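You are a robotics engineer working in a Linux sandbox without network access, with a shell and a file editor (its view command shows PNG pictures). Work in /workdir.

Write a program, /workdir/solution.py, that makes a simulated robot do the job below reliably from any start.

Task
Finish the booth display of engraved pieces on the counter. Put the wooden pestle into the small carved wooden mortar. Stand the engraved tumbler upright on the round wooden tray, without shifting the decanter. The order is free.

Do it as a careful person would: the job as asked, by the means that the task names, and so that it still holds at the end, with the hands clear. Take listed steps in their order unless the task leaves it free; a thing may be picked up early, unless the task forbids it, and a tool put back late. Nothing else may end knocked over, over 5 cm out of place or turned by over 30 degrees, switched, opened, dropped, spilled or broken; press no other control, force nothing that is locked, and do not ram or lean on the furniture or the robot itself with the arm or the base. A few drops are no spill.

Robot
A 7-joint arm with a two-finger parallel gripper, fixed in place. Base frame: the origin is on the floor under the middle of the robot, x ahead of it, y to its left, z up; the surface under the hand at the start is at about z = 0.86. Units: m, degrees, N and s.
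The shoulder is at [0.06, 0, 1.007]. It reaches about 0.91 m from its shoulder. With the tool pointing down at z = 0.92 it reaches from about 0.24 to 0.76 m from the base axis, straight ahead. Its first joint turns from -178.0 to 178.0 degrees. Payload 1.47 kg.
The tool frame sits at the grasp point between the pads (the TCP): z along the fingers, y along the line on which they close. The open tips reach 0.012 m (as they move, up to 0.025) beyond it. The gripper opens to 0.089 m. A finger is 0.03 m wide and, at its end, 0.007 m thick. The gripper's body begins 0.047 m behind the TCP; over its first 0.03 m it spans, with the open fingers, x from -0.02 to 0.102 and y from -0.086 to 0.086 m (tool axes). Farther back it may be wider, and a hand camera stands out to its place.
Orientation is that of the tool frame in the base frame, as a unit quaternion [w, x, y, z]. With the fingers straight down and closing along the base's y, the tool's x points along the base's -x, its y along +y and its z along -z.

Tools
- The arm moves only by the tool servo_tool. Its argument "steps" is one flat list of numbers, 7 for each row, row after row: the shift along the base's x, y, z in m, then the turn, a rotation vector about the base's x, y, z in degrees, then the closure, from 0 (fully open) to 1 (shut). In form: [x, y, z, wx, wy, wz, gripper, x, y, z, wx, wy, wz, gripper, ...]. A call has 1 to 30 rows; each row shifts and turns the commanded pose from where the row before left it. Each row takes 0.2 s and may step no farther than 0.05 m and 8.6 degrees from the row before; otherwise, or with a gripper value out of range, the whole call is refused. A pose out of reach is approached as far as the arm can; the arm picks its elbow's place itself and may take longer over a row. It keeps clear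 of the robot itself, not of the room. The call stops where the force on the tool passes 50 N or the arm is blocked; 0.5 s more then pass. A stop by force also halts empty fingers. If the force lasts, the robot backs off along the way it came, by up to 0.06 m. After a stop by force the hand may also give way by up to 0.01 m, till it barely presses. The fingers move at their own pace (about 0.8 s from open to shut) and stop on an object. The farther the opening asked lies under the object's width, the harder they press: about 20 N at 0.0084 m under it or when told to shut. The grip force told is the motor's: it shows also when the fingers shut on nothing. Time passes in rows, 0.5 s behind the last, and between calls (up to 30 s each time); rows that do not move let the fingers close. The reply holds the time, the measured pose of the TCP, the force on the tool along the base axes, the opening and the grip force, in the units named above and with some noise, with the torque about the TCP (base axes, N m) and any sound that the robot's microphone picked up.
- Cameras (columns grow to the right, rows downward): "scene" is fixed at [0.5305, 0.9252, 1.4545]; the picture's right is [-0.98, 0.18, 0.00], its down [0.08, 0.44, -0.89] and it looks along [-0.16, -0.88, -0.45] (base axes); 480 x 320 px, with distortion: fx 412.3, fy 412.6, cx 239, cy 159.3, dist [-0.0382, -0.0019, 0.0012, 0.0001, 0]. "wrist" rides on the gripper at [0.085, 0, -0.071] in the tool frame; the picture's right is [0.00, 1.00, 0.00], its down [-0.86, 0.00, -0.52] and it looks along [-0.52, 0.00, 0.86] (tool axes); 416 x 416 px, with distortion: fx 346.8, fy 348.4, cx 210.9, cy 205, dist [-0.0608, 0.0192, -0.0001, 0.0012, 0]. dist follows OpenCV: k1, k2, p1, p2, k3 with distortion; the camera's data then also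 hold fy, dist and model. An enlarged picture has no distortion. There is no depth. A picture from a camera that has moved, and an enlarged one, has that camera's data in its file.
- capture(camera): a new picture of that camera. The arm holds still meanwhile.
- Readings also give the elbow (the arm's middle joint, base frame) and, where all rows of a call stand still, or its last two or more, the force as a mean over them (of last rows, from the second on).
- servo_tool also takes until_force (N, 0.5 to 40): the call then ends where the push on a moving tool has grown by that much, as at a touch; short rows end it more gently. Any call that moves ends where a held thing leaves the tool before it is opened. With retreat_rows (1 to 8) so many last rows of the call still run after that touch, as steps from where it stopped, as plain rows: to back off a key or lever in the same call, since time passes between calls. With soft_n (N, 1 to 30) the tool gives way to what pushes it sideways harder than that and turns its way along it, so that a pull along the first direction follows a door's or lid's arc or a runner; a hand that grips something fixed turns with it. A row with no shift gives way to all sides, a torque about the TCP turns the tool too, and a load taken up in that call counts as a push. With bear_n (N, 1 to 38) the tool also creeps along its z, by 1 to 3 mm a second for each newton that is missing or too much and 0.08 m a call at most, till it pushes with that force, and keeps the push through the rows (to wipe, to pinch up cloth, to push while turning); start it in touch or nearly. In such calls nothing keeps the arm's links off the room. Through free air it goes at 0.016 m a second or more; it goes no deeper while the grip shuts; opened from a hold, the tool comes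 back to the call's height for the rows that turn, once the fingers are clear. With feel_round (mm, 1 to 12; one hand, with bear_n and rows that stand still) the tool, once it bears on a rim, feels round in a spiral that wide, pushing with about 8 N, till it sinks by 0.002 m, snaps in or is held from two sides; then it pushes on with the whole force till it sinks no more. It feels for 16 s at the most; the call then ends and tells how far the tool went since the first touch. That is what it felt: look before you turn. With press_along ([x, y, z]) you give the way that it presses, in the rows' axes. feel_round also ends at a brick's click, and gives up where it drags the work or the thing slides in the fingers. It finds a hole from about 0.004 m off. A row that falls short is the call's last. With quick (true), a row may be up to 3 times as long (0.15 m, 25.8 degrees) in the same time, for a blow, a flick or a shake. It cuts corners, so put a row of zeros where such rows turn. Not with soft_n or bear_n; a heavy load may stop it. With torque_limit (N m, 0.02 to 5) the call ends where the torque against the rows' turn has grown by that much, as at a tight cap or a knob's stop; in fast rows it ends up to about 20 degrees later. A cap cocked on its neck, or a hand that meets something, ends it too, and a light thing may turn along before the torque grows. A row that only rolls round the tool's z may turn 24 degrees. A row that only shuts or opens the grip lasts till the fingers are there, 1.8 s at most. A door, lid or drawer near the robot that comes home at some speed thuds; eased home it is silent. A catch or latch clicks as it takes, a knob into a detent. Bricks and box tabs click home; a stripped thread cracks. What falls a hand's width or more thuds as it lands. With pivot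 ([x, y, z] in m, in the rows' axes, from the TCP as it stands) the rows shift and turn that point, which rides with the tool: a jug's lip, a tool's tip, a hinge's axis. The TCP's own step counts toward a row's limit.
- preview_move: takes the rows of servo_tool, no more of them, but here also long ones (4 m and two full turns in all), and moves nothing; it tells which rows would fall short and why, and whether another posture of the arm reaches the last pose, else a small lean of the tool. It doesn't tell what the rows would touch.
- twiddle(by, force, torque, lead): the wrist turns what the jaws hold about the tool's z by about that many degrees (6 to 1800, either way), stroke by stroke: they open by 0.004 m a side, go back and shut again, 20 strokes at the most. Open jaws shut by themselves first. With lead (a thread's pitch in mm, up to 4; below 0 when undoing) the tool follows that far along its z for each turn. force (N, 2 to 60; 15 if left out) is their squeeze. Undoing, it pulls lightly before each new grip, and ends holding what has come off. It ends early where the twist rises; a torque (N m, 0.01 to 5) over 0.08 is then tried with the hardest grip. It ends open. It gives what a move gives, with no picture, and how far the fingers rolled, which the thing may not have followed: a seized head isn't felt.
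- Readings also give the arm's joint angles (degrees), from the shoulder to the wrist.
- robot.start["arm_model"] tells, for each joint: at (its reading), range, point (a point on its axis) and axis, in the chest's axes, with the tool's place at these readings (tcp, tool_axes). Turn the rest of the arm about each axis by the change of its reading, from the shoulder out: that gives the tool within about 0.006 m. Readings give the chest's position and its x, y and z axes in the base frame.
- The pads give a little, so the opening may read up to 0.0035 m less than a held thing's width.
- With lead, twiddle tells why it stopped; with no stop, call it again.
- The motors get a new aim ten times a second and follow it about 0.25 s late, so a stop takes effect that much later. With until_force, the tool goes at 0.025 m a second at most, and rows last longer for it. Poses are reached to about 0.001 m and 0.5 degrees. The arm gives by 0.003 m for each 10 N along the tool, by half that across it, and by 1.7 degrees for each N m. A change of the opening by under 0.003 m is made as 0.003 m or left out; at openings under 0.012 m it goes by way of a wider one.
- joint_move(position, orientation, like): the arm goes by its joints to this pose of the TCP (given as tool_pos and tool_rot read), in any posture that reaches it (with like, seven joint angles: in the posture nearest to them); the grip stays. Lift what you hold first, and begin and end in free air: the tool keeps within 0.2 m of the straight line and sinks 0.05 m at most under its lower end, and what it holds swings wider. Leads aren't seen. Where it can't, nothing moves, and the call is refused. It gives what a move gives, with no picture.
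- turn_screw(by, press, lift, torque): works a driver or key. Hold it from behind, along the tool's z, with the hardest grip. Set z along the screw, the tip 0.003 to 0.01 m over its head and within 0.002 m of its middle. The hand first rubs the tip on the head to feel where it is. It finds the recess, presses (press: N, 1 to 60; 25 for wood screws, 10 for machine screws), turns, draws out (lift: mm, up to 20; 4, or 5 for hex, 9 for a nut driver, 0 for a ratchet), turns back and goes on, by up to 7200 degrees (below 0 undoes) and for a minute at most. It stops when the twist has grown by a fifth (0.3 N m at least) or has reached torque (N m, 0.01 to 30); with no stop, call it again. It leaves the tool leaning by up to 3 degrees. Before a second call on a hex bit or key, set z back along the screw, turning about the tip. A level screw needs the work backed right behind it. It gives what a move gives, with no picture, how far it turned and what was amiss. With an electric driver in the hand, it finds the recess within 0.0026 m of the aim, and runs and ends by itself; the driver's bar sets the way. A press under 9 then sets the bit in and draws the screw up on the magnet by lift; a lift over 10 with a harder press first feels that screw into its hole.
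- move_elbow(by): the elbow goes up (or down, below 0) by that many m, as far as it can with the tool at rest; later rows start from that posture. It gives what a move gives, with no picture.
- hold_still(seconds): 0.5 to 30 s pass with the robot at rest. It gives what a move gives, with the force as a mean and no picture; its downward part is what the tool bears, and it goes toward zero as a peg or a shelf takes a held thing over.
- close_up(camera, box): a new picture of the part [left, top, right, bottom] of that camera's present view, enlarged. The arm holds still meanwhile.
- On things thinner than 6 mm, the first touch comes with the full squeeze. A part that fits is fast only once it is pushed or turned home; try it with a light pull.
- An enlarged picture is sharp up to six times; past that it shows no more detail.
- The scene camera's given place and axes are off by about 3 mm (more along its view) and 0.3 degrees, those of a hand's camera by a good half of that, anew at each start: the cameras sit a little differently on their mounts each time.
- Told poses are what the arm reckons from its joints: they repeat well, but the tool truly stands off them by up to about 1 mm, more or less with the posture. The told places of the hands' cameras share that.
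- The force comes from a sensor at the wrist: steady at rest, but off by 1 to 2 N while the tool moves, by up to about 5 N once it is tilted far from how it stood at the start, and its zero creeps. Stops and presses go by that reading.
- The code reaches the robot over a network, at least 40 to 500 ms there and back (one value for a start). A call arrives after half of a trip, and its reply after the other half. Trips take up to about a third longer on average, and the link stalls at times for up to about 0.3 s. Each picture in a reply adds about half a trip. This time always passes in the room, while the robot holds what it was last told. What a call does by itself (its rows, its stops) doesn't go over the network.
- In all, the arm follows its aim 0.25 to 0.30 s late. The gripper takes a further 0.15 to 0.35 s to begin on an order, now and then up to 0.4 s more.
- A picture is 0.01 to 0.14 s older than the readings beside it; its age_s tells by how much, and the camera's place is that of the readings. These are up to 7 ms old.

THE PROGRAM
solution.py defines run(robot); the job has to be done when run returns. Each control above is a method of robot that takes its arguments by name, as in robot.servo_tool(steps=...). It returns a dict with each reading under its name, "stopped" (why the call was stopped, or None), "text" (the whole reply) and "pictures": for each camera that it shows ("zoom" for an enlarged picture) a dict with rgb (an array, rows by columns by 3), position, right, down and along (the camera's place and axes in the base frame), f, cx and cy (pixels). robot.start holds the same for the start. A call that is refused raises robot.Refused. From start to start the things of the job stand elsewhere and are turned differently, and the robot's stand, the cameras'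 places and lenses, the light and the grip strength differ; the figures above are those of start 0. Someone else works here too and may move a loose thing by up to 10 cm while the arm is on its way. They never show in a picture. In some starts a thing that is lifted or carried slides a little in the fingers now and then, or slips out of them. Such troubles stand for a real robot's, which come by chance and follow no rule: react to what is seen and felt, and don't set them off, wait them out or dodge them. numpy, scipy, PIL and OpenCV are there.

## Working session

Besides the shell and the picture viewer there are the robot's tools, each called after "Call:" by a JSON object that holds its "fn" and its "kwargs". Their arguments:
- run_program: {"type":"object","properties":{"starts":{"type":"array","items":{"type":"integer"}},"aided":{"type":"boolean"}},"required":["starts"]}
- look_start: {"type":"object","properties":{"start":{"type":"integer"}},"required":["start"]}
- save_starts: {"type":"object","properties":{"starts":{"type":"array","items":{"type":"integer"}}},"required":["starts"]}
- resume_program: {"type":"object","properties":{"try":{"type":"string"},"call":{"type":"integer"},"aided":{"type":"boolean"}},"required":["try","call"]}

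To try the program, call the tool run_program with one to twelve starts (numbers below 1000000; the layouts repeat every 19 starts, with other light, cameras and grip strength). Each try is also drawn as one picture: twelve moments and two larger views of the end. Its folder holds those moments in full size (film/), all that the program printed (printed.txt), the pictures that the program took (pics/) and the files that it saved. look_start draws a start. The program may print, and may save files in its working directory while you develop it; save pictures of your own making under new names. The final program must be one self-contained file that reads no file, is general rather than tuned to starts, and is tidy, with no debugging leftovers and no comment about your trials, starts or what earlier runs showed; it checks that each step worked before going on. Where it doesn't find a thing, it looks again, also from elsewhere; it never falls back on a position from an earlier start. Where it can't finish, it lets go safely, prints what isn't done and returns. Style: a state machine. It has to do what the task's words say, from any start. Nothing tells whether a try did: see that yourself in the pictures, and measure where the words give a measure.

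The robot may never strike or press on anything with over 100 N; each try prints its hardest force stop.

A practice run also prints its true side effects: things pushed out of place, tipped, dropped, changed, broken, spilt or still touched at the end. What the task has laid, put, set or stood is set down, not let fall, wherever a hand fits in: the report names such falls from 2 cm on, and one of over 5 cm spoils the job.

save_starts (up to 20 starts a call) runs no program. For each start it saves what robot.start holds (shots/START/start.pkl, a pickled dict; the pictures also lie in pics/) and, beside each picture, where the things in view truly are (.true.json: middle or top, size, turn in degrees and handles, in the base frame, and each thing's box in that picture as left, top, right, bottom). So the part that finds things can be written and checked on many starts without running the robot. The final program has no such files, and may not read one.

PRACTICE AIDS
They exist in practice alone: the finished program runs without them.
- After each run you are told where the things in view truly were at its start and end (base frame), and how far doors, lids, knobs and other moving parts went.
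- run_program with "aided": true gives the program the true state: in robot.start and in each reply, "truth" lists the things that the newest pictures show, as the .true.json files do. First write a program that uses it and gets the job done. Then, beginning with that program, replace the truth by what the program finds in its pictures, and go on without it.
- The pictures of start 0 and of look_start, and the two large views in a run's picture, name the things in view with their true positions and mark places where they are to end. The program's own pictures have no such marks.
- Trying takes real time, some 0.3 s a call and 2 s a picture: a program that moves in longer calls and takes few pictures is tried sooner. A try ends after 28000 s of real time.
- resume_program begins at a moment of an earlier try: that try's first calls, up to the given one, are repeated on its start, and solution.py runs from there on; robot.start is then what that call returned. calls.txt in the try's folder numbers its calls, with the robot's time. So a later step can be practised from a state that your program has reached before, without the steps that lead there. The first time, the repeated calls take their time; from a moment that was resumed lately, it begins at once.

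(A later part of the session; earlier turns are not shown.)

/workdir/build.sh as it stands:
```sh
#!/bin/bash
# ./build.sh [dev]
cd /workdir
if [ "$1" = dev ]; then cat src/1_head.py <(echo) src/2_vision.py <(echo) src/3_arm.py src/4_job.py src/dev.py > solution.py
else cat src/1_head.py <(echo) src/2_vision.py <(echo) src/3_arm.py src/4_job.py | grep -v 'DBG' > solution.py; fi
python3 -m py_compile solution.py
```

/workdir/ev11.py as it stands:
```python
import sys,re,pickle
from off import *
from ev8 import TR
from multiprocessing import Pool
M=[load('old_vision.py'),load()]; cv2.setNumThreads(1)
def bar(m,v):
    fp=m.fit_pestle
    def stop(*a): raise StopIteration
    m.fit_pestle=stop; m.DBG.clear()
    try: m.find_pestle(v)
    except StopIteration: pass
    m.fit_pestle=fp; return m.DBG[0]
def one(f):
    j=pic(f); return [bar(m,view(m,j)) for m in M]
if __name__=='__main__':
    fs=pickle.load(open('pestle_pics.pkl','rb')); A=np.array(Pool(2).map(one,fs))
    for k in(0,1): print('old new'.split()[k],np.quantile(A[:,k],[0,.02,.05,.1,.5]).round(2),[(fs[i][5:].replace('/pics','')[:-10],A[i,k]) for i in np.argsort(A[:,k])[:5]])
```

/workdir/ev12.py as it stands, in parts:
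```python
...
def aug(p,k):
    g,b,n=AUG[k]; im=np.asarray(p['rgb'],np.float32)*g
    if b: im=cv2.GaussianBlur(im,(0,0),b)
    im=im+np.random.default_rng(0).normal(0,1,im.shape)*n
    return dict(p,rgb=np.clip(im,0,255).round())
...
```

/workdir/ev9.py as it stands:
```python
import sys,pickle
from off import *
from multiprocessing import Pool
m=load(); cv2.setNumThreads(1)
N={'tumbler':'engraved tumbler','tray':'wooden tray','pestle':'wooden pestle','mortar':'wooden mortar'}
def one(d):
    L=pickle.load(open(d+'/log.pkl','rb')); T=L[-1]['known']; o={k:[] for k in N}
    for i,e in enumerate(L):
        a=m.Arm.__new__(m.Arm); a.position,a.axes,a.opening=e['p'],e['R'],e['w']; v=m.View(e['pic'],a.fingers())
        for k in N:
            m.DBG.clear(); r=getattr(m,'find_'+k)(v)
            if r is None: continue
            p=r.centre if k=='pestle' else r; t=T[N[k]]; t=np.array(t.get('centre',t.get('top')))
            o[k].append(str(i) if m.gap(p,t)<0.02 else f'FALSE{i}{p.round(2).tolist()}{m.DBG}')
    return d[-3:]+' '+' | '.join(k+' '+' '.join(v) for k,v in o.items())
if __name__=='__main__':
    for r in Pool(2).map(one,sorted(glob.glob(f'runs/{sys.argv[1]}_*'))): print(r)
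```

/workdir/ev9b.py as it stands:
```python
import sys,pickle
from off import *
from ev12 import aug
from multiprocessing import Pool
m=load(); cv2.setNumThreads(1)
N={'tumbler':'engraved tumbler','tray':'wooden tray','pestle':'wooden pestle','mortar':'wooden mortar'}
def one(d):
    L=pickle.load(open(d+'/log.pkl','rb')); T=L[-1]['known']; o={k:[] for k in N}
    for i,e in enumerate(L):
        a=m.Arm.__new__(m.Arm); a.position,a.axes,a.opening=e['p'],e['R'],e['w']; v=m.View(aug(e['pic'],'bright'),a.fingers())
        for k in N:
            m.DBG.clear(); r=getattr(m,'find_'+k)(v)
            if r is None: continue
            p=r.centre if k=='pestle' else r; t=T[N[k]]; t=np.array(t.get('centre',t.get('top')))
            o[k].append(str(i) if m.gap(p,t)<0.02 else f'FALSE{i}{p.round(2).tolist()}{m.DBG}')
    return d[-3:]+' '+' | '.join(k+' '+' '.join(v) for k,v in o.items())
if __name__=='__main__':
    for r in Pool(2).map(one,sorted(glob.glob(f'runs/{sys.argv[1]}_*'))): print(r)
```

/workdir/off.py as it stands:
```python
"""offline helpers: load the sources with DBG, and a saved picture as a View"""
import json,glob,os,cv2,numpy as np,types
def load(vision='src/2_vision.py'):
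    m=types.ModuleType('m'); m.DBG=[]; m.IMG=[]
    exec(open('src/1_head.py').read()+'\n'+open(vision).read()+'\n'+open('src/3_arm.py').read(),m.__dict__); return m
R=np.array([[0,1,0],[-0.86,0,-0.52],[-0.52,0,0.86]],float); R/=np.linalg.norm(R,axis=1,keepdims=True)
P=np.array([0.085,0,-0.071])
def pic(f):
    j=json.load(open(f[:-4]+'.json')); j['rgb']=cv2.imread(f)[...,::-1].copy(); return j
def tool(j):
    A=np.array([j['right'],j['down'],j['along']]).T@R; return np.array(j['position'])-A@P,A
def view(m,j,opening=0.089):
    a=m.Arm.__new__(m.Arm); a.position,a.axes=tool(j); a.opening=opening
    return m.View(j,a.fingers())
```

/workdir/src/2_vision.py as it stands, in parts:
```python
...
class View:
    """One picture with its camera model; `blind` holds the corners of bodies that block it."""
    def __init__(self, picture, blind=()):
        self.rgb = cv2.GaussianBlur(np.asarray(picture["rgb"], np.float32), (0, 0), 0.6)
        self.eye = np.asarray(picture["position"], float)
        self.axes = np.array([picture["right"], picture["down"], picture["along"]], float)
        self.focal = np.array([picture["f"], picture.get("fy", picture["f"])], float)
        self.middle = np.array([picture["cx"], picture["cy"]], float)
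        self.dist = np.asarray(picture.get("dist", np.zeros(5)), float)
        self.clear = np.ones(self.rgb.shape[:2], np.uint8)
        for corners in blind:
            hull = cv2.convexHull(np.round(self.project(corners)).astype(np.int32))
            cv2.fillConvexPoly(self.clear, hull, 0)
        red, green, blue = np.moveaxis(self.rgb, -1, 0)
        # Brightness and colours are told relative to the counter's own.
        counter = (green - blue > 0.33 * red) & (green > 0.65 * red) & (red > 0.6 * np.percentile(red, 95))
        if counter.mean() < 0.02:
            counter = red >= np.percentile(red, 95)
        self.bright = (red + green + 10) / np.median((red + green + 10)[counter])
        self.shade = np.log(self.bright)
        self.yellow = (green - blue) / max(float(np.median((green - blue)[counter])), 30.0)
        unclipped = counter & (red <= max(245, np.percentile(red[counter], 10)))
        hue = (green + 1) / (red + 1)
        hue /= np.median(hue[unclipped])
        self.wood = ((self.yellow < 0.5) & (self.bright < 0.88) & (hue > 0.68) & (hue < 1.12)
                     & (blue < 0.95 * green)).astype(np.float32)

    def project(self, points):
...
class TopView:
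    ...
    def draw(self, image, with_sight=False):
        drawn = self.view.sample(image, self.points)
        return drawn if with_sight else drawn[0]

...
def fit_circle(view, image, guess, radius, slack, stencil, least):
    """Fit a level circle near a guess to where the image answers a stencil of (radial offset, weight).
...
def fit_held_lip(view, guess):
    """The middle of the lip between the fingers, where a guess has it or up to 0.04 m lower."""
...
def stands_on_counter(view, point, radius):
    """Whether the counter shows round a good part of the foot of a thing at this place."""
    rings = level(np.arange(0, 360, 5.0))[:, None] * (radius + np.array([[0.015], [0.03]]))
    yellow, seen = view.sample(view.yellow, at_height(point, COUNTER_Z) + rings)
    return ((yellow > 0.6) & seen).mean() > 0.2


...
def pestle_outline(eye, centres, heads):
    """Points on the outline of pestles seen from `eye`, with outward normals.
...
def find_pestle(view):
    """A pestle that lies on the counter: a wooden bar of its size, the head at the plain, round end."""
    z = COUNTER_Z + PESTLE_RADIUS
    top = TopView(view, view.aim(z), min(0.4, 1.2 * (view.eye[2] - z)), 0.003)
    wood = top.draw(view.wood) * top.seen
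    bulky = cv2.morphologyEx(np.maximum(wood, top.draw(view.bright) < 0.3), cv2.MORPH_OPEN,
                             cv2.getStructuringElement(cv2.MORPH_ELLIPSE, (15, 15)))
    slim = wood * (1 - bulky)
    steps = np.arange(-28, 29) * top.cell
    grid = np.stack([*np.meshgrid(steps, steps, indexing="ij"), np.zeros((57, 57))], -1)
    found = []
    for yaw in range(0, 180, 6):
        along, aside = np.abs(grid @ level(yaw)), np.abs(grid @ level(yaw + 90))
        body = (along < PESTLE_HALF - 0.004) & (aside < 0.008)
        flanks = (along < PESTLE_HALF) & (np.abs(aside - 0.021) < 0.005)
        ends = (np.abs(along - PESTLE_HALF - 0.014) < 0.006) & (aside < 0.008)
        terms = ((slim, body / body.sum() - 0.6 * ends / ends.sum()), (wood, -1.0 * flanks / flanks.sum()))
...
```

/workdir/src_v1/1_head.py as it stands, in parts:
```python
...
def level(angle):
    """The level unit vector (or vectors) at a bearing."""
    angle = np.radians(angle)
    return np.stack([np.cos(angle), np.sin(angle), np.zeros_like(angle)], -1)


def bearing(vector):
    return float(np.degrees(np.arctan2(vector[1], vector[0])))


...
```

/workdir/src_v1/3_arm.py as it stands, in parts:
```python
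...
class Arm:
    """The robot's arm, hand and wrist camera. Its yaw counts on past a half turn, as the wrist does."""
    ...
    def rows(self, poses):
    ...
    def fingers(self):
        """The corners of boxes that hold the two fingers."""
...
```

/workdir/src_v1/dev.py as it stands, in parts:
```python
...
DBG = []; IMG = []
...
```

```bash
cd /workdir && python3 - <<'EOF'
import pickle
from off import *
from ev12 import aug
m=load(); ims=[]
for s,k in ((255,'plain'),(301,'bright')):
    e=pickle.load(open(f'runs/027_start{s}/log.pkl','rb'))[0]; a=m.Arm.__new__(m.Arm); a.position,a.axes,a.opening=e['p'],e['R'],e['w']
    p=aug(e['pic'],k); v=m.View(p,a.fingers()); r=m.find_pestle(v); im=p['rgb'].astype(np.uint8)[...,::-1].copy()
    for q in v.project(m.pestle_outline(v.eye,r.centre[None],r.head[None])[0][0]): cv2.circle(im,tuple(int(x) for x in q.round()),1,(0,255,0),-1)
    print(m.stands_on_counter(v,r.centre,m.PESTLE_HALF),m.stands_on_counter(v,r.centre,0.03), v.rgb[tuple(v.project(r.centre).round().astype(int)[::-1])], v.bright[tuple(v.project(r.centre).round().astype(int)[::-1])])
    ims.append(im)
cv2.imwrite('v/a.png',np.hstack(ims))
EOF
```

```text
True False [42.461662 33.84737  29.879036] 0.1832425
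True False [29.44776  22.618416 19.869104] 0.14012237
```

View /workdir/v/a.png

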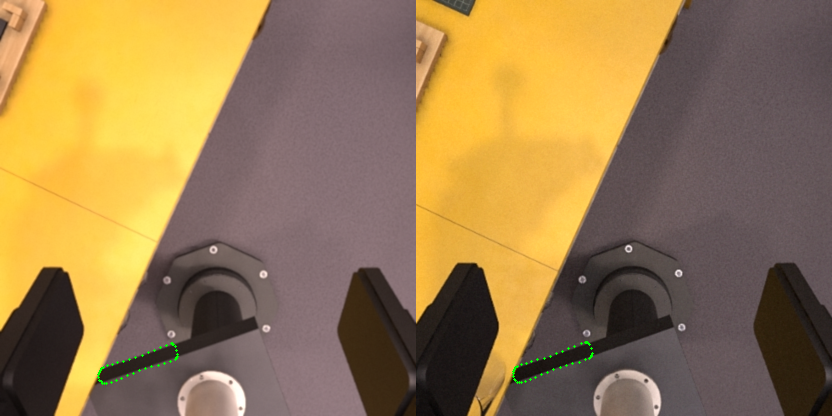

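```bash
cd /workdir && python3 - <<'EOF'
def sub(f,a,b,n=1):
    s=open(f).read(); assert s.count(a)==n,(a,s.count(a)); open(f,'w').write(s.replace(a,b))
V='src/2_vision.py'
sub(V,'''    wood = top.draw(view.wood) * top.seen
    bulky = cv2.morphologyEx(np.maximum(wood, top.draw(view.bright) < 0.3), cv2.MORPH_OPEN,
                             cv2.getStructuringElement(cv2.MORPH_ELLIPSE, (15, 15)))
    slim = wood * (1 - bulky)
''','''    wood, dark = top.draw(view.wood) * top.seen, top.draw(view.bright) < 0.28
    bulky = cv2.morphologyEx(np.maximum(wood, dark), cv2.MORPH_OPEN,
                             cv2.getStructuringElement(cv2.MORPH_ELLIPSE, (15, 15)))
    slim = wood * (1 - bulky) * ~dark
''')
EOF
python3 ev11.py | tail -1 | cut -c1-260; for k in plain bright warm; do echo $k; sed "s/m.View(e\['pic'\],a.fingers())/m.View(aug(e['pic'],'$k'),a.fingers())/; s/^from multiprocessing/from ev12 import aug\nfrom multiprocessing/" ev9.py > ev9b.py; python3 ev9b.py 027 | cut -c1-200 > ev9_$k.txt; grep -c FALSE ev9_$k.txt; grep FALSE ev9_$k.txt; wc -w < ev9_$k.txt; done
```

```text
new [0.99 0.99 1.   1.   1.  ] [('007_start9/052', np.float64(0.99)), ('018_start127/010', np.float64(0.99)), ('016_start108/010', np.float64(0.99)), ('016_start107/007', np.float64(0.99)), ('028_start247/076', np.float64(0.99))]
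plain
0
140
bright
0
140
warm
0
140
```

```bash
cd /workdir && cat ev6.py | head -30; for v in old_vision.py src/2_vision.py; do echo $v; timeout 280 python3 ev6.py $v 014 2>&1 | tail -4 | cut -c1-220; done
```

```text
import sys,glob,pickle,numpy as np,time
from multiprocessing import Pool
import cv2; cv2.setNumThreads(1)
g={}
exec(open('src/1_head.py').read()+open(sys.argv[1]).read()+open('src/3_arm.py').read(),g)
g['DBG']=[]; g['IMG']=[]
def one(f):
    out=[]
    try: L=pickle.load(open(f,'rb'))
    except Exception: return out
    if not L or 'known' not in L[0] or 'R' not in L[0]: return out
    for i,l in enumerate(L):
        if l['tag'] in ('T.carry','T.grip','P.face_mortar'): continue
        if not l['known'] or (f[5:8]=='014' and i>34): continue
        t=l['truth'].get('wooden pestle'); k=l['known'].get('wooden pestle')
        if not l['truth']: continue
        a=g['Arm'].__new__(g['Arm']); a.position=l['p']; a.axes=l['R']; a.opening=l['w']
        v=g['View'](l['pic'],a.fingers()); g['DBG'].clear(); t0=time.time()
        p=g['find_pestle'](v); dt=time.time()-t0
        vis=False; e=ey=None
        if k is not None and k['tilt']>80:
            c=np.array(k['centre']); h=g['level'](k['yaw']+90.)
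            pts=(c+np.linspace(-.066,.066,9)[:,None]*h)[None]
            vis=bool(v.sample(v.shade,pts)[1].all())
            if p is not None: e=g['gap'](p.centre,c)*1000; ey=g['wrap'](g['bearing'](p.head)-k['yaw']-90)
        out.append((f.split('/')[1],i,l['tag'],vis,p is not None,e,ey,dt,repr(g['DBG'])[:150]))
    return out
if __name__=='__main__':
    R=sum(Pool(2).map(one,sorted(sum([glob.glob('runs/%s*/log.pkl'%q) for q in sys.argv[2:]],[]))),[])
    pickle.dump(R,open('v/ev6.pkl','wb'))
old_vision.py
T.begin 13 13 err mm med 1.7 max 6.0 yaw [0.2 0.5 0.5] flips 0
false []
flips [('014_start20', 23, 'P.inspect'), ('014_start20', 24, 'P.approach'), ('014_start20', 25, 'P.approach'), ('014_start20', 28, 'P.approach'), ('014_start20', 29, 'P.approach'), ('014_start20', 30, 'P.approach'), ('01
missed P [('014_start19', 34, 'P.hover'), ('014_start24', 33, 'P.approach'), ('014_start30', 32, 'P.hover')]
src/2_vision.py
T.begin 13 13 err mm med 1.7 max 6.0 yaw [0.2 0.5 0.5] flips 0
false []
flips [('014_start20', 23, 'P.inspect'), ('014_start20', 24, 'P.approach'), ('014_start20', 25, 'P.approach'), ('014_start20', 29, 'P.approach'), ('014_start20', 30, 'P.approach'), ('014_start24', 29, 'P.approach'), ('01
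missed P [('014_start19', 31, 'P.approach'), ('014_start19', 34, 'P.hover'), ('014_start20', 28, 'P.approach'), ('014_start24', 33, 'P.approach'), ('014_start30', 32, 'P.hover')]
```

```bash
cd /workdir && python3 - <<'EOF'
import pickle
from off import *
M=[load('old_vision.py'),load()]; rows=[]
for s,i in ((19,31),(20,28)):
    e=pickle.load(open(f'runs/014_start{s}/log.pkl','rb'))[i]; r=[np.asarray(e['pic']['rgb'],np.uint8)[...,::-1].copy()]
    for m in M:
        a=m.Arm.__new__(m.Arm); a.position,a.axes,a.opening=e['p'],e['R'],e['w']; v=m.View(e['pic'],a.fingers()); m.DBG.clear(); m.find_pestle(v); print(s,str(m.DBG).replace('np.float64',''))
        r.append((np.dstack([v.wood,v.wood,v.wood*(v.bright>0.28)])*255).astype(np.uint8))
    rows.append(np.hstack(r))
cv2.imwrite('v/a.png',cv2.resize(np.vstack(rows),None,fx=.8,fy=.8,interpolation=cv2.INTER_AREA))
EOF
```

```text
19 [0.58, 0.98, [(0.172, 0.02), (0.172, 0.21)]]
19 [0.72]
20 [0.34, 0.27, 0.84, [(0.134, 0.04), (0.134, 0.22)], [(31.834, 0.03), (32.775, 0.22)]]
20 [0.02, 0.02, 0.8, [(0.1, 0.01), (0.106, 0.02)], [(15.191, 0.01), (15.7, 0.02)]]
```

View /workdir/v/a.png

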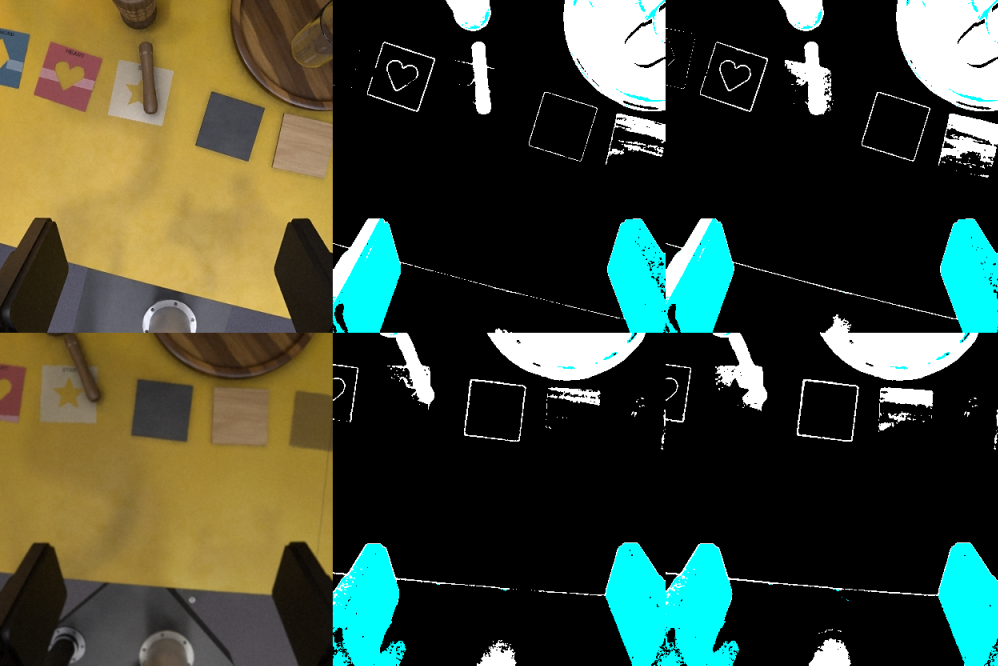

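```bash
cd /workdir && sed -i 's/(self.bright < 0.88) & (hue > 0.68) & (hue < 1.12)/(self.bright < 0.85) \& (hue > 0.68) \& (hue < 1.09)/' src/2_vision.py && grep -n "hue >" src/2_vision.py && python3 ev11.py | tail -1 | cut -c1-160; timeout 280 python3 ev6.py src/2_vision.py 014 2>&1 | tail -4 | grep -v flips | cut -c1-220
```

```text
28:        self.wood = ((self.yellow < 0.5) & (self.bright < 0.85) & (hue > 0.68) & (hue < 1.09)
new [0.99 0.99 0.99 0.99 1.  ] [('008_start3/007', np.float64(0.99)), ('007_start9/009', np.float64(0.99)), ('007_start9/052', np.float64(0.99)), ('014_start22/
false []
missed P [('014_start19', 34, 'P.hover'), ('014_start24', 33, 'P.approach'), ('014_start30', 32, 'P.hover')]
```

```bash
cd /workdir && ./build.sh && grep -n "DBG\|IMG\|truth\|open(" solution.py; awk 'length>120{print FILENAME": "FNR": "length}' solution.py; cp solution.py final_v2.py; wc -l solution.py
```

```text
1035 solution.py
```

Call:
{"fn": "run_program", "kwargs": {"starts": [273,312,219,228,303,264,210,241]}}

```text
start 273: the program ran to its end; ended at 161 s after 100 calls; force stops 0; side effects: none; picture: runs/029_start273/film.png
truly, at the start (base frame, m): wooden pestle middle [0.389, 0.27, 0.872], turned -90.0 degrees; wooden mortar middle [0.81, 0.328, 0.912], turned -90.0 degrees; engraved tumbler middle [0.426, -0.107, 0.909], turned 75.0 degrees; wooden tray top [0.845, -0.097, 0.872], turned -90.0 degrees
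truly, at the end (base frame, m): wooden pestle middle [0.796, 0.322, 0.953], turned 130.0 degrees; wooden mortar middle [0.81, 0.328, 0.912], turned -90.0 degrees; engraved tumbler middle [0.796, -0.075, 0.921], turned -11.0 degrees; wooden tray top [0.845, -0.097, 0.872], turned -90.0 degrees; star stencil middle [0.635, 0.18, 0.86], turned -87.0 degrees; slate coaster middle [0.618, 0.01, 0.862], turned -92.0 degrees; heart stencil middle [0.63, 0.315, 0.86], turned -94.0 degrees
truly, parts that move: red turn button turns from 0 (shut) to 90 (open) degrees: -0 at the start, -0 to -0 on the way, -0 at the end; first string upper planter turns from 0 (shut) to 12 (open) degrees: -0 at the start, -0 to -0 on the way, -0 at the end; first string lowest planter turns from 0 (shut) to 12 (open) degrees: 0 at the start, 0 to 0 on the way, 0 at the end; first string lower planter turns from 0 (shut) to 12 (open) degrees: 0 at the start, 0 to 0 on the way, 0 at the end; second string lower planter turns from 0 (shut) to 12 (open) degrees: 0 at the start, 0 to 0 on the way, 0 at the end; top left drawer unit drawer slides from 0 (shut) to 475 (open) mm: 0 at the start, 0 to 0 on the way, 0 at the end; left counter cupboard door turns from 0 (shut) to 108 (open) degrees: 0 at the start, 0 to 0 on the way, 0 at the end
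Done: standing the tumbler on the tray.
Done: putting the pestle into the mortar.

start 312: the program ran to its end; ended at 127 s after 87 calls; force stops 0; side effects: none; picture: runs/029_start312/film.png
truly, at the start (base frame, m): wooden pestle middle [0.049, 0.431, 0.872], turned -45.0 degrees; wooden mortar middle [0.262, 0.719, 0.912], turned 148.0 degrees; engraved tumbler middle [0.288, 0.292, 0.909], turned 12.0 degrees; wooden tray top [0.631, 0.494, 0.872], turned -45.0 degrees; slate coaster middle [0.394, 0.409, 0.862], turned -47.0 degrees; star stencil middle [0.286, 0.541, 0.86], turned -42.0 degrees; wooden coaster middle [0.495, 0.311, 0.862], turned -42.0 degrees; heart stencil middle [0.187, 0.633, 0.86], turned -49.0 degrees
truly, at the end (base frame, m): wooden pestle middle [0.258, 0.704, 0.953], turned 162.0 degrees; wooden mortar middle [0.262, 0.719, 0.912], turned 148.0 degrees; engraved tumbler middle [0.588, 0.472, 0.921], turned -67.0 degrees; wooden tray top [0.631, 0.494, 0.872], turned -45.0 degrees; star stencil middle [0.286, 0.541, 0.86], turned -42.0 degrees; slate coaster middle [0.394, 0.409, 0.862], turned -47.0 degrees; heart stencil middle [0.187, 0.633, 0.86], turned -49.0 degrees
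truly, parts that move: red turn button turns from 0 (shut) to 90 (open) degrees: -0 at the start, -0 to -0 on the way, -0 at the end; first string upper planter turns from 0 (shut) to 12 (open) degrees: -0 at the start, -0 to -0 on the way, -0 at the end; first string lowest planter turns from 0 (shut) to 12 (open) degrees: 0 at the start, 0 to 0 on the way, 0 at the end; first string lower planter turns from 0 (shut) to 12 (open) degrees: 0 at the start, 0 to 0 on the way, 0 at the end; second string lower planter turns from 0 (shut) to 12 (open) degrees: 0 at the start, 0 to 0 on the way, 0 at the end; top left drawer unit drawer slides from 0 (shut) to 475 (open) mm: 0 at the start, 0 to 0 on the way, 0 at the end; left counter cupboard door turns from 0 (shut) to 108 (open) degrees: 0 at the start, 0 to 0 on the way, 0 at the end
Done: standing the tumbler on the tray.
Done: putting the pestle into the mortar.

start 219: the program ran to its end; ended at 160 s after 90 calls; force stops 0; side effects: none; picture: runs/029_start219/film.png
truly, at the start (base frame, m): wooden pestle middle [0.289, 0.27, 0.872], turned -90.0 degrees; wooden mortar middle [0.71, 0.328, 0.912], turned -90.0 degrees; engraved tumbler middle [0.355, 0.134, 0.909], turned -58.0 degrees; wooden tray top [0.745, -0.097, 0.872], turned -90.0 degrees
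truly, at the end (base frame, m): wooden pestle middle [0.698, 0.321, 0.953], turned 116.0 degrees; wooden mortar middle [0.71, 0.328, 0.912], turned -90.0 degrees; engraved tumbler middle [0.692, -0.088, 0.921], turned -156.0 degrees; star stencil middle [0.535, 0.18, 0.86], turned -87.0 degrees; heart stencil middle [0.53, 0.315, 0.86], turned -94.0 degrees; slate coaster middle [0.518, 0.01, 0.862], turned -92.0 degrees; air plant middle [0.691, 0.449, 1.011], turned -90.0 degrees; diamond stencil middle [0.535, 0.45, 0.86], turned -88.0 degrees
truly, parts that move: red turn button turns from 0 (shut) to 90 (open) degrees: -0 at the start, -0 to -0 on the way, -0 at the end; first string lowest planter turns from 0 (shut) to 12 (open) degrees: 0 at the start, 0 to 0 on the way, 0 at the end; first string lower planter turns from 0 (shut) to 12 (open) degrees: 0 at the start, 0 to 0 on the way, 0 at the end; second string lower planter turns from 0 (shut) to 12 (open) degrees: 0 at the start, 0 to 0 on the way, 0 at the end; top left drawer unit drawer slides from 0 (shut) to 475 (open) mm: 0 at the start, 0 to 0 on the way, 0 at the end; left counter cupboard door turns from 0 (shut) to 108 (open) degrees: 0 at the start, 0 to 0 on the way, 0 at the end; lamp knob turns from 0 (shut) to 90 (open) degrees: 90 at the start, 90 to 90 on the way, 90 at the end
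Done: standing the tumbler on the tray.
Done: putting the pestle into the mortar.

start 228: the program ran to its end; ended at 133 s after 92 calls; force stops 0; side effects: none; picture: runs/029_start228/film.png
truly, at the start (base frame, m): wooden pestle middle [0.289, 0.27, 0.872], turned -90.0 degrees; wooden mortar middle [0.673, 0.22, 0.912], turned -41.0 degrees; engraved tumbler middle [0.317, 0.1, 0.909], turned 73.0 degrees; wooden tray top [0.745, -0.097, 0.872], turned -90.0 degrees; wooden coaster middle [0.52, -0.13, 0.862], turned -87.0 degrees; slate coaster middle [0.518, 0.01, 0.862], turned -92.0 degrees; glass tile middle [0.525, -0.275, 0.862], turned -92.0 degrees
truly, at the end (base frame, m): wooden pestle middle [0.658, 0.215, 0.954], turned 111.0 degrees; wooden mortar middle [0.673, 0.22, 0.912], turned -41.0 degrees; engraved tumbler middle [0.696, -0.071, 0.921], turned -16.0 degrees; star stencil middle [0.535, 0.18, 0.86], turned -87.0 degrees; slate coaster middle [0.518, 0.01, 0.862], turned -92.0 degrees; heart stencil middle [0.53, 0.315, 0.86], turned -94.0 degrees; wooden coaster middle [0.52, -0.13, 0.862], turned -87.0 degrees; air plant middle [0.691, 0.449, 1.011], turned -90.0 degrees
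truly, parts that move: first string upper planter turns from 0 (shut) to 12 (open) degrees: -0 at the start, -0 to -0 on the way, -0 at the end; second string upper planter turns from 0 (shut) to 12 (open) degrees: 0 at the start, 0 to 0 on the way, 0 at the end; red turn button turns from 0 (shut) to 90 (open) degrees: -0 at the start, -0 to -0 on the way, -0 at the end; first string lowest planter turns from 0 (shut) to 12 (open) degrees: 0 at the start, 0 to 0 on the way, 0 at the end; first string lower planter turns from 0 (shut) to 12 (open) degrees: 0 at the start, 0 to 0 on the way, 0 at the end; second string lower planter turns from 0 (shut) to 12 (open) degrees: 0 at the start, 0 to 0 on the way, 0 at the end; top left drawer unit drawer slides from 0 (shut) to 475 (open) mm: 0 at the start, 0 to 0 on the way, 0 at the end; left counter cupboard door turns from 0 (shut) to 108 (open) degrees: 0 at the start, 0 to 0 on the way, 0 at the end
Done: standing the tumbler on the tray.
Done: putting the pestle into the mortar.

start 303: the program ran to its end; ended at 143 s after 94 calls; force stops 0; side effects: none; picture: runs/029_start303/film.png
truly, at the start (base frame, m): wooden pestle middle [0.289, 0.27, 0.872], turned -90.0 degrees; wooden mortar middle [0.64, 0.284, 0.912], turned 153.0 degrees; engraved tumbler middle [0.346, 0.172, 0.909], turned -24.0 degrees; wooden tray top [0.745, -0.097, 0.872], turned -90.0 degrees
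truly, at the end (base frame, m): wooden pestle middle [0.625, 0.277, 0.954], turned 120.0 degrees; wooden mortar middle [0.64, 0.284, 0.912], turned 153.0 degrees; engraved tumbler middle [0.693, -0.09, 0.921], turned -111.0 degrees; star stencil middle [0.535, 0.18, 0.86], turned -87.0 degrees; heart stencil middle [0.53, 0.315, 0.86], turned -94.0 degrees; slate coaster middle [0.518, 0.01, 0.862], turned -92.0 degrees; air plant middle [0.691, 0.449, 1.011], turned -90.0 degrees; diamond stencil middle [0.535, 0.45, 0.86], turned -88.0 degrees
truly, parts that move: first string upper planter turns from 0 (shut) to 12 (open) degrees: -0 at the start, -0 to -0 on the way, -0 at the end; red turn button turns from 0 (shut) to 90 (open) degrees: -0 at the start, -0 to -0 on the way, -0 at the end; first string lowest planter turns from 0 (shut) to 12 (open) degrees: 0 at the start, 0 to 0 on the way, 0 at the end; first string lower planter turns from 0 (shut) to 12 (open) degrees: 0 at the start, 0 to 0 on the way, 0 at the end; top left drawer unit drawer slides from 0 (shut) to 475 (open) mm: 0 at the start, 0 to 0 on the way, 0 at the end; left counter cupboard door turns from 0 (shut) to 108 (open) degrees: 0 at the start, 0 to 0 on the way, 0 at the end
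Done: standing the tumbler on the tray.
Done: putting the pestle into the mortar.

start 264: the program ran to its end; ended at 340 s after 230 calls; force stops 0; side effects: none; picture: runs/029_start264/film.png
truly, at the start (base frame, m): wooden pestle middle [0.049, 0.431, 0.872], turned -45.0 degrees; wooden mortar middle [0.3, 0.685, 0.912], turned -46.0 degrees; engraved tumbler middle [0.124, 0.361, 0.909], turned 176.0 degrees; wooden tray top [0.631, 0.494, 0.872], turned -45.0 degrees; wooden coaster middle [0.495, 0.311, 0.862], turned -42.0 degrees; slate coaster middle [0.394, 0.409, 0.862], turned -47.0 degrees; glass tile middle [0.601, 0.212, 0.862], turned -47.0 degrees
truly, at the end (base frame, m): wooden pestle middle [0.295, 0.67, 0.954], turned 175.0 degrees; wooden mortar middle [0.3, 0.685, 0.912], turned -46.0 degrees; engraved tumbler middle [0.527, 0.453, 0.921], turned 119.0 degrees; wooden tray top [0.631, 0.494, 0.872], turned -45.0 degrees; star stencil middle [0.286, 0.541, 0.86], turned -42.0 degrees; slate coaster middle [0.394, 0.409, 0.862], turned -47.0 degrees; heart stencil middle [0.187, 0.633, 0.86], turned -49.0 degrees
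truly, parts that move: first string upper planter turns from 0 (shut) to 12 (open) degrees: -0 at the start, -0 to -0 on the way, -0 at the end; red turn button turns from 0 (shut) to 90 (open) degrees: -0 at the start, -0 to -0 on the way, -0 at the end; first string lower planter turns from 0 (shut) to 12 (open) degrees: 0 at the start, 0 to 0 on the way, 0 at the end; top left drawer unit drawer slides from 0 (shut) to 475 (open) mm: 0 at the start, 0 to 0 on the way, 0 at the end; left counter cupboard door turns from 0 (shut) to 108 (open) degrees: 0 at the start, 0 to 0 on the way, 0 at the end
Not done: standing the tumbler on the tray (the step 'hover' keeps failing).
Done: putting the pestle into the mortar.

start 210: the program ran to its end; ended at 147 s after 77 calls; force stops 0; side effects: none; picture: runs/029_start210/film.png
truly, at the start (base frame, m): wooden pestle middle [0.049, 0.431, 0.872], turned -45.0 degrees; wooden mortar middle [0.356, 0.657, 0.912], turned 56.0 degrees; engraved tumbler middle [0.371, 0.269, 0.909], turned -20.0 degrees; wooden tray top [0.631, 0.494, 0.872], turned -45.0 degrees; slate coaster middle [0.395, 0.409, 0.862], turned -47.0 degrees; wooden coaster middle [0.495, 0.311, 0.862], turned -42.0 degrees; star stencil middle [0.286, 0.541, 0.86], turned -42.0 degrees
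truly, at the end (base frame, m): wooden pestle middle [0.347, 0.643, 0.954], turned 171.0 degrees; wooden mortar middle [0.356, 0.657, 0.912], turned 56.0 degrees; engraved tumbler middle [0.587, 0.472, 0.921], turned -104.0 degrees; wooden tray top [0.631, 0.494, 0.872], turned -45.0 degrees; slate coaster middle [0.395, 0.409, 0.862], turned -47.0 degrees; star stencil middle [0.286, 0.541, 0.86], turned -42.0 degrees; heart stencil middle [0.187, 0.633, 0.86], turned -49.0 degrees; wooden coaster middle [0.495, 0.311, 0.862], turned -42.0 degrees
truly, parts that move: first string upper planter turns from 0 (shut) to 12 (open) degrees: -0 at the start, -0 to -0 on the way, -0 at the end; red turn button turns from 0 (shut) to 90 (open) degrees: -0 at the start, -0 to -0 on the way, -0 at the end; first string lowest planter turns from 0 (shut) to 12 (open) degrees: 0 at the start, 0 to 0 on the way, 0 at the end; first string lower planter turns from 0 (shut) to 12 (open) degrees: 0 at the start, 0 to 0 on the way, 0 at the end; second string lower planter turns from 0 (shut) to 12 (open) degrees: 0 at the start, 0 to 0 on the way, 0 at the end; top left drawer unit drawer slides from 0 (shut) to 475 (open) mm: 0 at the start, 0 to 0 on the way, 0 at the end; left counter cupboard door turns from 0 (shut) to 108 (open) degrees: 0 at the start, 0 to 0 on the way, 0 at the end
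Done: standing the tumbler on the tray.
Done: putting the pestle into the mortar.

start 241: the program ran to its end; ended at 154 s after 91 calls; force stops 0; side effects: none; picture: runs/029_start241/film.png
truly, at the start (base frame, m): wooden pestle middle [0.084, 0.466, 0.872], turned -45.0 degrees; wooden mortar middle [0.394, 0.714, 0.912], turned -153.0 degrees; engraved tumbler middle [0.257, 0.268, 0.909], turned 79.0 degrees; wooden tray top [0.666, 0.529, 0.872], turned -45.0 degrees
truly, at the end (base frame, m): wooden pestle middle [0.385, 0.701, 0.953], turned 156.0 degrees; wooden mortar middle [0.394, 0.714, 0.912], turned -153.0 degrees; engraved tumbler middle [0.617, 0.508, 0.921], turned -1.0 degrees; wooden tray top [0.666, 0.529, 0.872], turned -45.0 degrees; slate coaster middle [0.43, 0.444, 0.862], turned -47.0 degrees; star stencil middle [0.322, 0.576, 0.86], turned -42.0 degrees; heart stencil middle [0.222, 0.668, 0.86], turned -49.0 degrees; wooden coaster middle [0.53, 0.347, 0.862], turned -42.0 degrees
truly, parts that move: red turn button turns from 0 (shut) to 90 (open) degrees: -0 at the start, -0 to -0 on the way, -0 at the end; first string upper planter turns from 0 (shut) to 12 (open) degrees: -0 at the start, -0 to -0 on the way, -0 at the end; first string lower planter turns from 0 (shut) to 12 (open) degrees: 0 at the start, 0 to 0 on the way, 0 at the end; second string lower planter turns from 0 (shut) to 12 (open) degrees: 0 at the start, 0 to 0 on the way, 0 at the end; top left drawer unit drawer slides from 0 (shut) to 475 (open) mm: 0 at the start, 0 to 0 on the way, 0 at the end; left counter cupboard door turns from 0 (shut) to 108 (open) degrees: 0 at the start, 0 to 0 on the way, 0 at the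 end
Done: standing the tumbler on the tray.
Done: putting the pestle into the mortar.
```

```bash
cd /workdir && python3 - <<'EOF'
from off import *
m=load(); d='runs/029_start264'; o=[]
for f in sorted(glob.glob(d+'/pics/*wrist.png')):
    n=int(os.path.basename(f)[:3]); j=json.load(open(f[:-4]+'.json')); p,A=tool(j)
    if 18<n<130: o.append('%d:(%.3f %.3f %.3f y%.0f)'%(n,*p,m.bearing(A[:,1])+90))
print(' '.join(o))
EOF
```

```text
21:(0.120 0.361 1.119 y138) 23:(0.122 0.360 0.992 y139) 26:(0.122 0.359 0.932 y139) 28:(0.123 0.360 0.933 y139) 31:(0.123 0.360 0.967 y139) 33:(0.171 0.372 0.968 y127) 36:(0.177 0.373 0.966 y125) 40:(0.177 0.373 1.004 y125) 43:(0.174 0.374 0.993 y126) 46:(0.173 0.374 0.933 y127) 48:(0.174 0.374 0.934 y127) 51:(0.174 0.374 0.951 y126) 53:(0.222 0.386 0.952 y114) 56:(0.271 0.397 0.953 y106) 58:(0.320 0.408 0.952 y106) 61:(0.368 0.419 0.954 y107) 63:(0.417 0.431 0.969 y107) 66:(0.466 0.442 0.969 y109) 71:(0.466 0.442 1.004 y108) 75:(0.399 0.368 1.119 y48) 77:(0.425 0.427 0.992 y109) 80:(0.432 0.422 0.992 y111) 83:(0.432 0.421 1.005 y111) 86:(0.429 0.424 0.992 y110) 88:(0.427 0.427 0.992 y109) 92:(0.427 0.427 1.006 y109) 94:(0.422 0.430 0.992 y108) 96:(0.426 0.427 0.992 y109) 98:(0.421 0.429 0.992 y108) 102:(0.422 0.430 1.005 y108) 104:(0.418 0.429 0.992 y108) 108:(0.418 0.428 1.005 y108) 110:(0.418 0.428 0.992 y108) 112:(0.419 0.428 0.932 y108) 115:(0.419 0.428 0.933 y108) 117:(0.419 0.428 0.965 y108) 119:(0.468 0.440 0.970 y109) 122:(0.468 0.440 0.980 y109) 124:(0.516 0.452 0.981 y90) 129:(0.516 0.452 1.016 y90)
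```

```bash
cd /workdir && python3 - <<'EOF'
from off import *
m=load(); d='runs/029_start264'; o=[]
for f in sorted(glob.glob(d+'/pics/*wrist.png')):
    n=int(os.path.basename(f)[:3]); j=json.load(open(f[:-4]+'.json')); p,A=tool(j)
    if n>=129 and p[2]<1.03 and p[0]>0.4: o.append('%d:(%.3f %.3f %.3f)'%(n,*p))
print(' '.join(o))
ims=[]
for i in (63,66,71,77,80,83,88,92,102,110,119,124):
    im=cv2.resize(cv2.imread(f'{d}/pics/{i:03d}_wrist.png'),(312,312),interpolation=cv2.INTER_AREA)
    cv2.putText(im,str(i),(3,14),0,0.5,(255,255,255),2); ims.append(im)
cv2.imwrite('v/a.png',np.vstack([np.hstack(ims[i:i+4]) for i in range(0,12,4)]))
EOF
```

```text
129:(0.516 0.452 1.016) 131:(0.523 0.456 1.004) 133:(0.528 0.458 1.005) 136:(0.529 0.458 0.944) 138:(0.528 0.458 0.944) 140:(0.528 0.458 0.965) 145:(0.528 0.458 1.018) 147:(0.525 0.453 1.004) 149:(0.525 0.453 0.945) 152:(0.525 0.453 1.017) 154:(0.525 0.452 1.004) 156:(0.525 0.452 0.944) 158:(0.525 0.452 1.017) 199:(0.524 0.453 1.004) 201:(0.525 0.453 0.943) 203:(0.525 0.453 1.016) 205:(0.525 0.452 1.004) 207:(0.525 0.452 0.944) 210:(0.525 0.453 1.017) 212:(0.525 0.452 1.005) 214:(0.525 0.453 0.944) 216:(0.525 0.453 1.017) 218:(0.525 0.452 1.004) 220:(0.524 0.453 0.945) 223:(0.525 0.453 1.017) 225:(0.525 0.453 1.004) 227:(0.525 0.452 0.944) 229:(0.526 0.452 1.017) 231:(0.525 0.452 1.004) 233:(0.524 0.452 0.944) 235:(0.525 0.452 1.016) 238:(0.525 0.452 1.004) 240:(0.525 0.452 0.944) 242:(0.526 0.452 1.016) 244:(0.525 0.453 1.004) 246:(0.525 0.453 0.945) 248:(0.525 0.452 1.016) 251:(0.525 0.453 1.004) 253:(0.524 0.453 0.944) 255:(0.524 0.452 1.017) 257:(0.525 0.453 1.004) 259:(0.524 0.453 0.943) 261:(0.524 0.452 1.017)
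```

View /workdir/v/a.png

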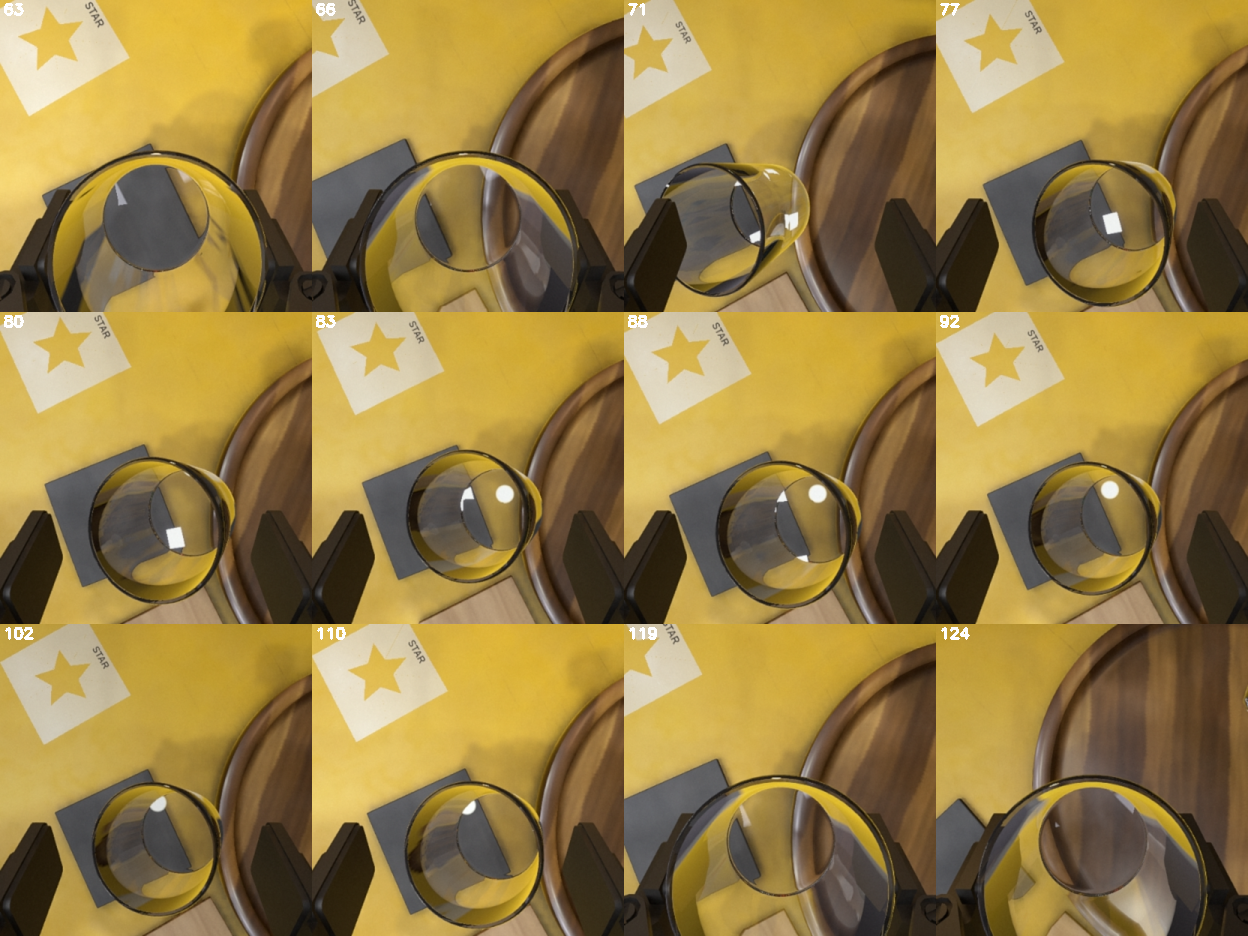

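```bash
cd /workdir && python3 - <<'EOF'
from off import *
m=load(); d='runs/029_start264'; ims=[]
for i in (26,28,31,33,36,46,48,51,53,56,58,61,63,66,112,115,117,119,122,124,136,138,140,149,156,201):
    j=pic(f'{d}/pics/{i:03d}_wrist.png'); p,A=tool(j); v=m.View(j); m.DBG.clear(); r=m.fit_held_lip(v,p+0.024*m.UP)
    print(i,[float(x) for x in m.DBG[0]],None if r is None else ((r-p)*1000).round(0).tolist(),end=' | ')
    if i in(36,66,149):
        im=j['rgb'][...,::-1].copy(); y=cv2.cvtColor(np.clip(v.yellow*200,0,255).astype(np.uint8),cv2.COLOR_GRAY2BGR)
        for q in v.project(p+0.024*m.UP+0.0345*m.level(np.arange(0,360,8.))): cv2.circle(y,tuple(int(x) for x in q.round()),1,(0,255,0),-1)
        ims.append(np.vstack([im[170:],y[170:]]))
cv2.imwrite('v/a.png',np.hstack(ims))
EOF
```

```text
26 [0.97, 0.97, 0.68, 0.5, 0.38] [1.0, 1.0, 24.0] | 28 [0.98, 0.98, 0.66, 0.51, 0.32] [-1.0, -0.0, 24.0] | 31 [0.98, 0.98, 0.65, 0.36, 0.36] [-1.0, -0.0, 24.0] | 33 [0.97, 0.97, 0.67, 0.34, 0.38] [-1.0, -0.0, 24.0] | 36 [0.71, 0.55, 0.94, 0.94, 0.93] [-2.0, 1.0, -9.0] | 46 [0.98, 0.97, 0.66, 0.57, 0.39] [2.0, -0.0, 23.0] | 48 [0.98, 0.98, 0.65, 0.53, 0.31] [-1.0, -1.0, 23.0] | 51 [0.98, 0.98, 0.66, 0.54, 0.31] [-1.0, -0.0, 23.0] | 53 [0.95, 0.97, 0.66, 0.6, 0.39] [-0.0, -1.0, 22.0] | 56 [1.0, 1.0, 0.65, 0.44, 0.34] [-0.0, -1.0, 22.0] | 58 [1.0, 1.0, 0.63, 0.51, 0.29] [-0.0, -1.0, 21.0] | 61 [1.0, 1.0, 0.65, 0.51, 0.41] [-0.0, -1.0, 20.0] | 63 [0.98, 1.0, 0.68, 0.54, 0.35] [-0.0, -1.0, 20.0] | 66 [0.64, 0.69, 0.7, 0.61, 0.43] None | 112 [0.79, 0.74, 0.65, 0.51, 0.4] [7.0, 0.0, 27.0] | 115 [1.0, 0.88, 0.52, 0.41, 0.27] [-1.0, -1.0, 28.0] | 117 [1.0, 0.98, 0.58, 0.46, 0.31] [-1.0, -1.0, 24.0] | 119 [0.64, 0.71, 0.72, 0.54, 0.44] [2.0, -0.0, 13.0] | 122 [0.69, 0.73, 0.72, 0.54, 0.35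] [2.0, -0.0, 13.0] | 124 [0.6, 0.62, 0.71, 0.55, 0.34] [2.0, -1.0, 12.0] | 136 [0.88, 0.56, 0.52, 0.49, 0.27] [5.0, 0.0, 23.0] | 138 [0.7, 0.53, 0.53, 0.33, 0.31] [2.0, 2.0, 30.0] | 140 [0.38, 0.44, 0.55, 0.51, 0.48] None | 149 [0.59, 0.6, 0.64, 0.36, 0.34] None | 156 [0.6, 0.6, 0.67, 0.33, 0.36] None | 201 [0.59, 0.6, 0.67, 0.51, 0.32] None | 
```

View /workdir/v/a.png

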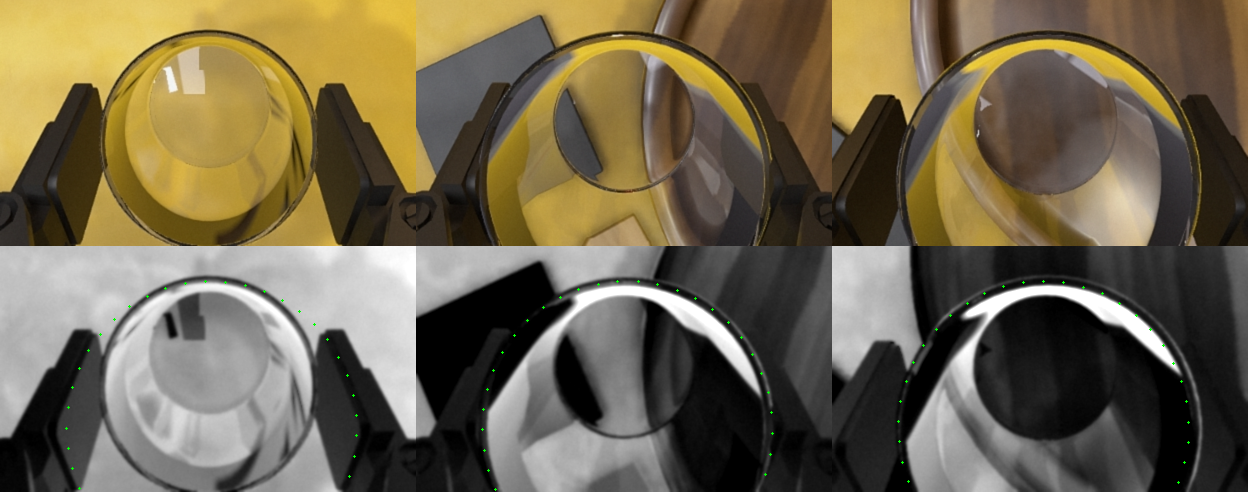

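```bash
cd /workdir && cat > ev13.py <<'EOF'
import sys,pickle
from off import *
from multiprocessing import Pool
m=load(); cv2.setNumThreads(1)
VAR={'yellow':lambda v:(v.yellow,0.15),'shade':lambda v:(v.shade,0.15),'y+s':lambda v:(v.yellow+v.shade,0.2),'y+s.15':lambda v:(v.yellow+v.shade,0.15),'y+s.3':lambda v:(v.yellow+v.shade,0.3)}
def one(f):
    j=pic(f); p,A=tool(j); v=m.View(j); o=[]
    for k,g in VAR.items():
        im,least=g(v)
        fits=[m.fit_circle(v,im,p+(0.024-s)*m.UP,m.TUMBLER_MOUTH,0.006,((-0.001,1.0),(0.001,-1.0)),least) for s in(0,.01,.02,.03,.04)]
        lip=max(fits,key=lambda x:x.support); c=v.eye+(lip.centre-v.eye)*m.TUMBLER_MOUTH/lip.radius
        o.append([lip.support,*((c-p)*1000)])
    return o
if __name__=='__main__':
    fs=[]
    for b in sys.argv[1:]:
        for f in sorted(glob.glob(f'runs/{b}_*/pics/*wrist.png')):
            p,A=tool(json.load(open(f[:-4]+'.json')))
            if p[2]<0.985 and abs(-A[2,2]-np.cos(np.radians(35)))<0.03: fs.append(f)
    A=np.array(Pool(2).map(one,fs,20)); pickle.dump((fs,A),open('ev13.pkl','wb')); print(len(fs))
    ref=A[:,0,0]>0.9
    for i,k in enumerate(VAR):
        d=np.linalg.norm(A[:,i,1:]-A[:,0,1:],axis=1)
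        print(k,'support q',np.quantile(A[:,i,0],[0,.005,.01,.02,.05,.2]).round(2),'<.7:',(A[:,i,0]<.7).sum(),'<.85:',(A[:,i,0]<.85).sum(),'diff to good yellow q',np.quantile(d[ref],[.5,.95,.99,1]).round(1),'>5mm',(d[ref]>5).sum())
EOF
time python3 ev13.py 016 017 018 019 028 029
```

```text
808
yellow support q [0.55 0.62 0.65 0.72 0.88 0.98] <.7: 14 <.85: 31 diff to good yellow q [0. 0. 0. 0.] >5mm 0
shade support q [0.79 0.89 0.91 0.93 0.95 0.98] <.7: 0 <.85: 2 diff to good yellow q [0.6 1.2 1.7 3.7] >5mm 0
y+s support q [0.76 0.81 0.83 0.87 0.94 0.98] <.7: 0 <.85: 12 diff to good yellow q [0.4 0.9 1.1 2. ] >5mm 0
y+s.15 support q [0.77 0.85 0.87 0.9  0.95 0.98] <.7: 0 <.85: 5 diff to good yellow q [0.4 0.9 1.1 1.9] >5mm 0
y+s.3 support q [0.72 0.78 0.78 0.83 0.92 0.98] <.7: 0 <.85: 19 diff to good yellow q [0.4 0.9 1.2 1.9] >5mm 0
real	4m44.413s
user	8m28.601s
sys	0m40.983s
```

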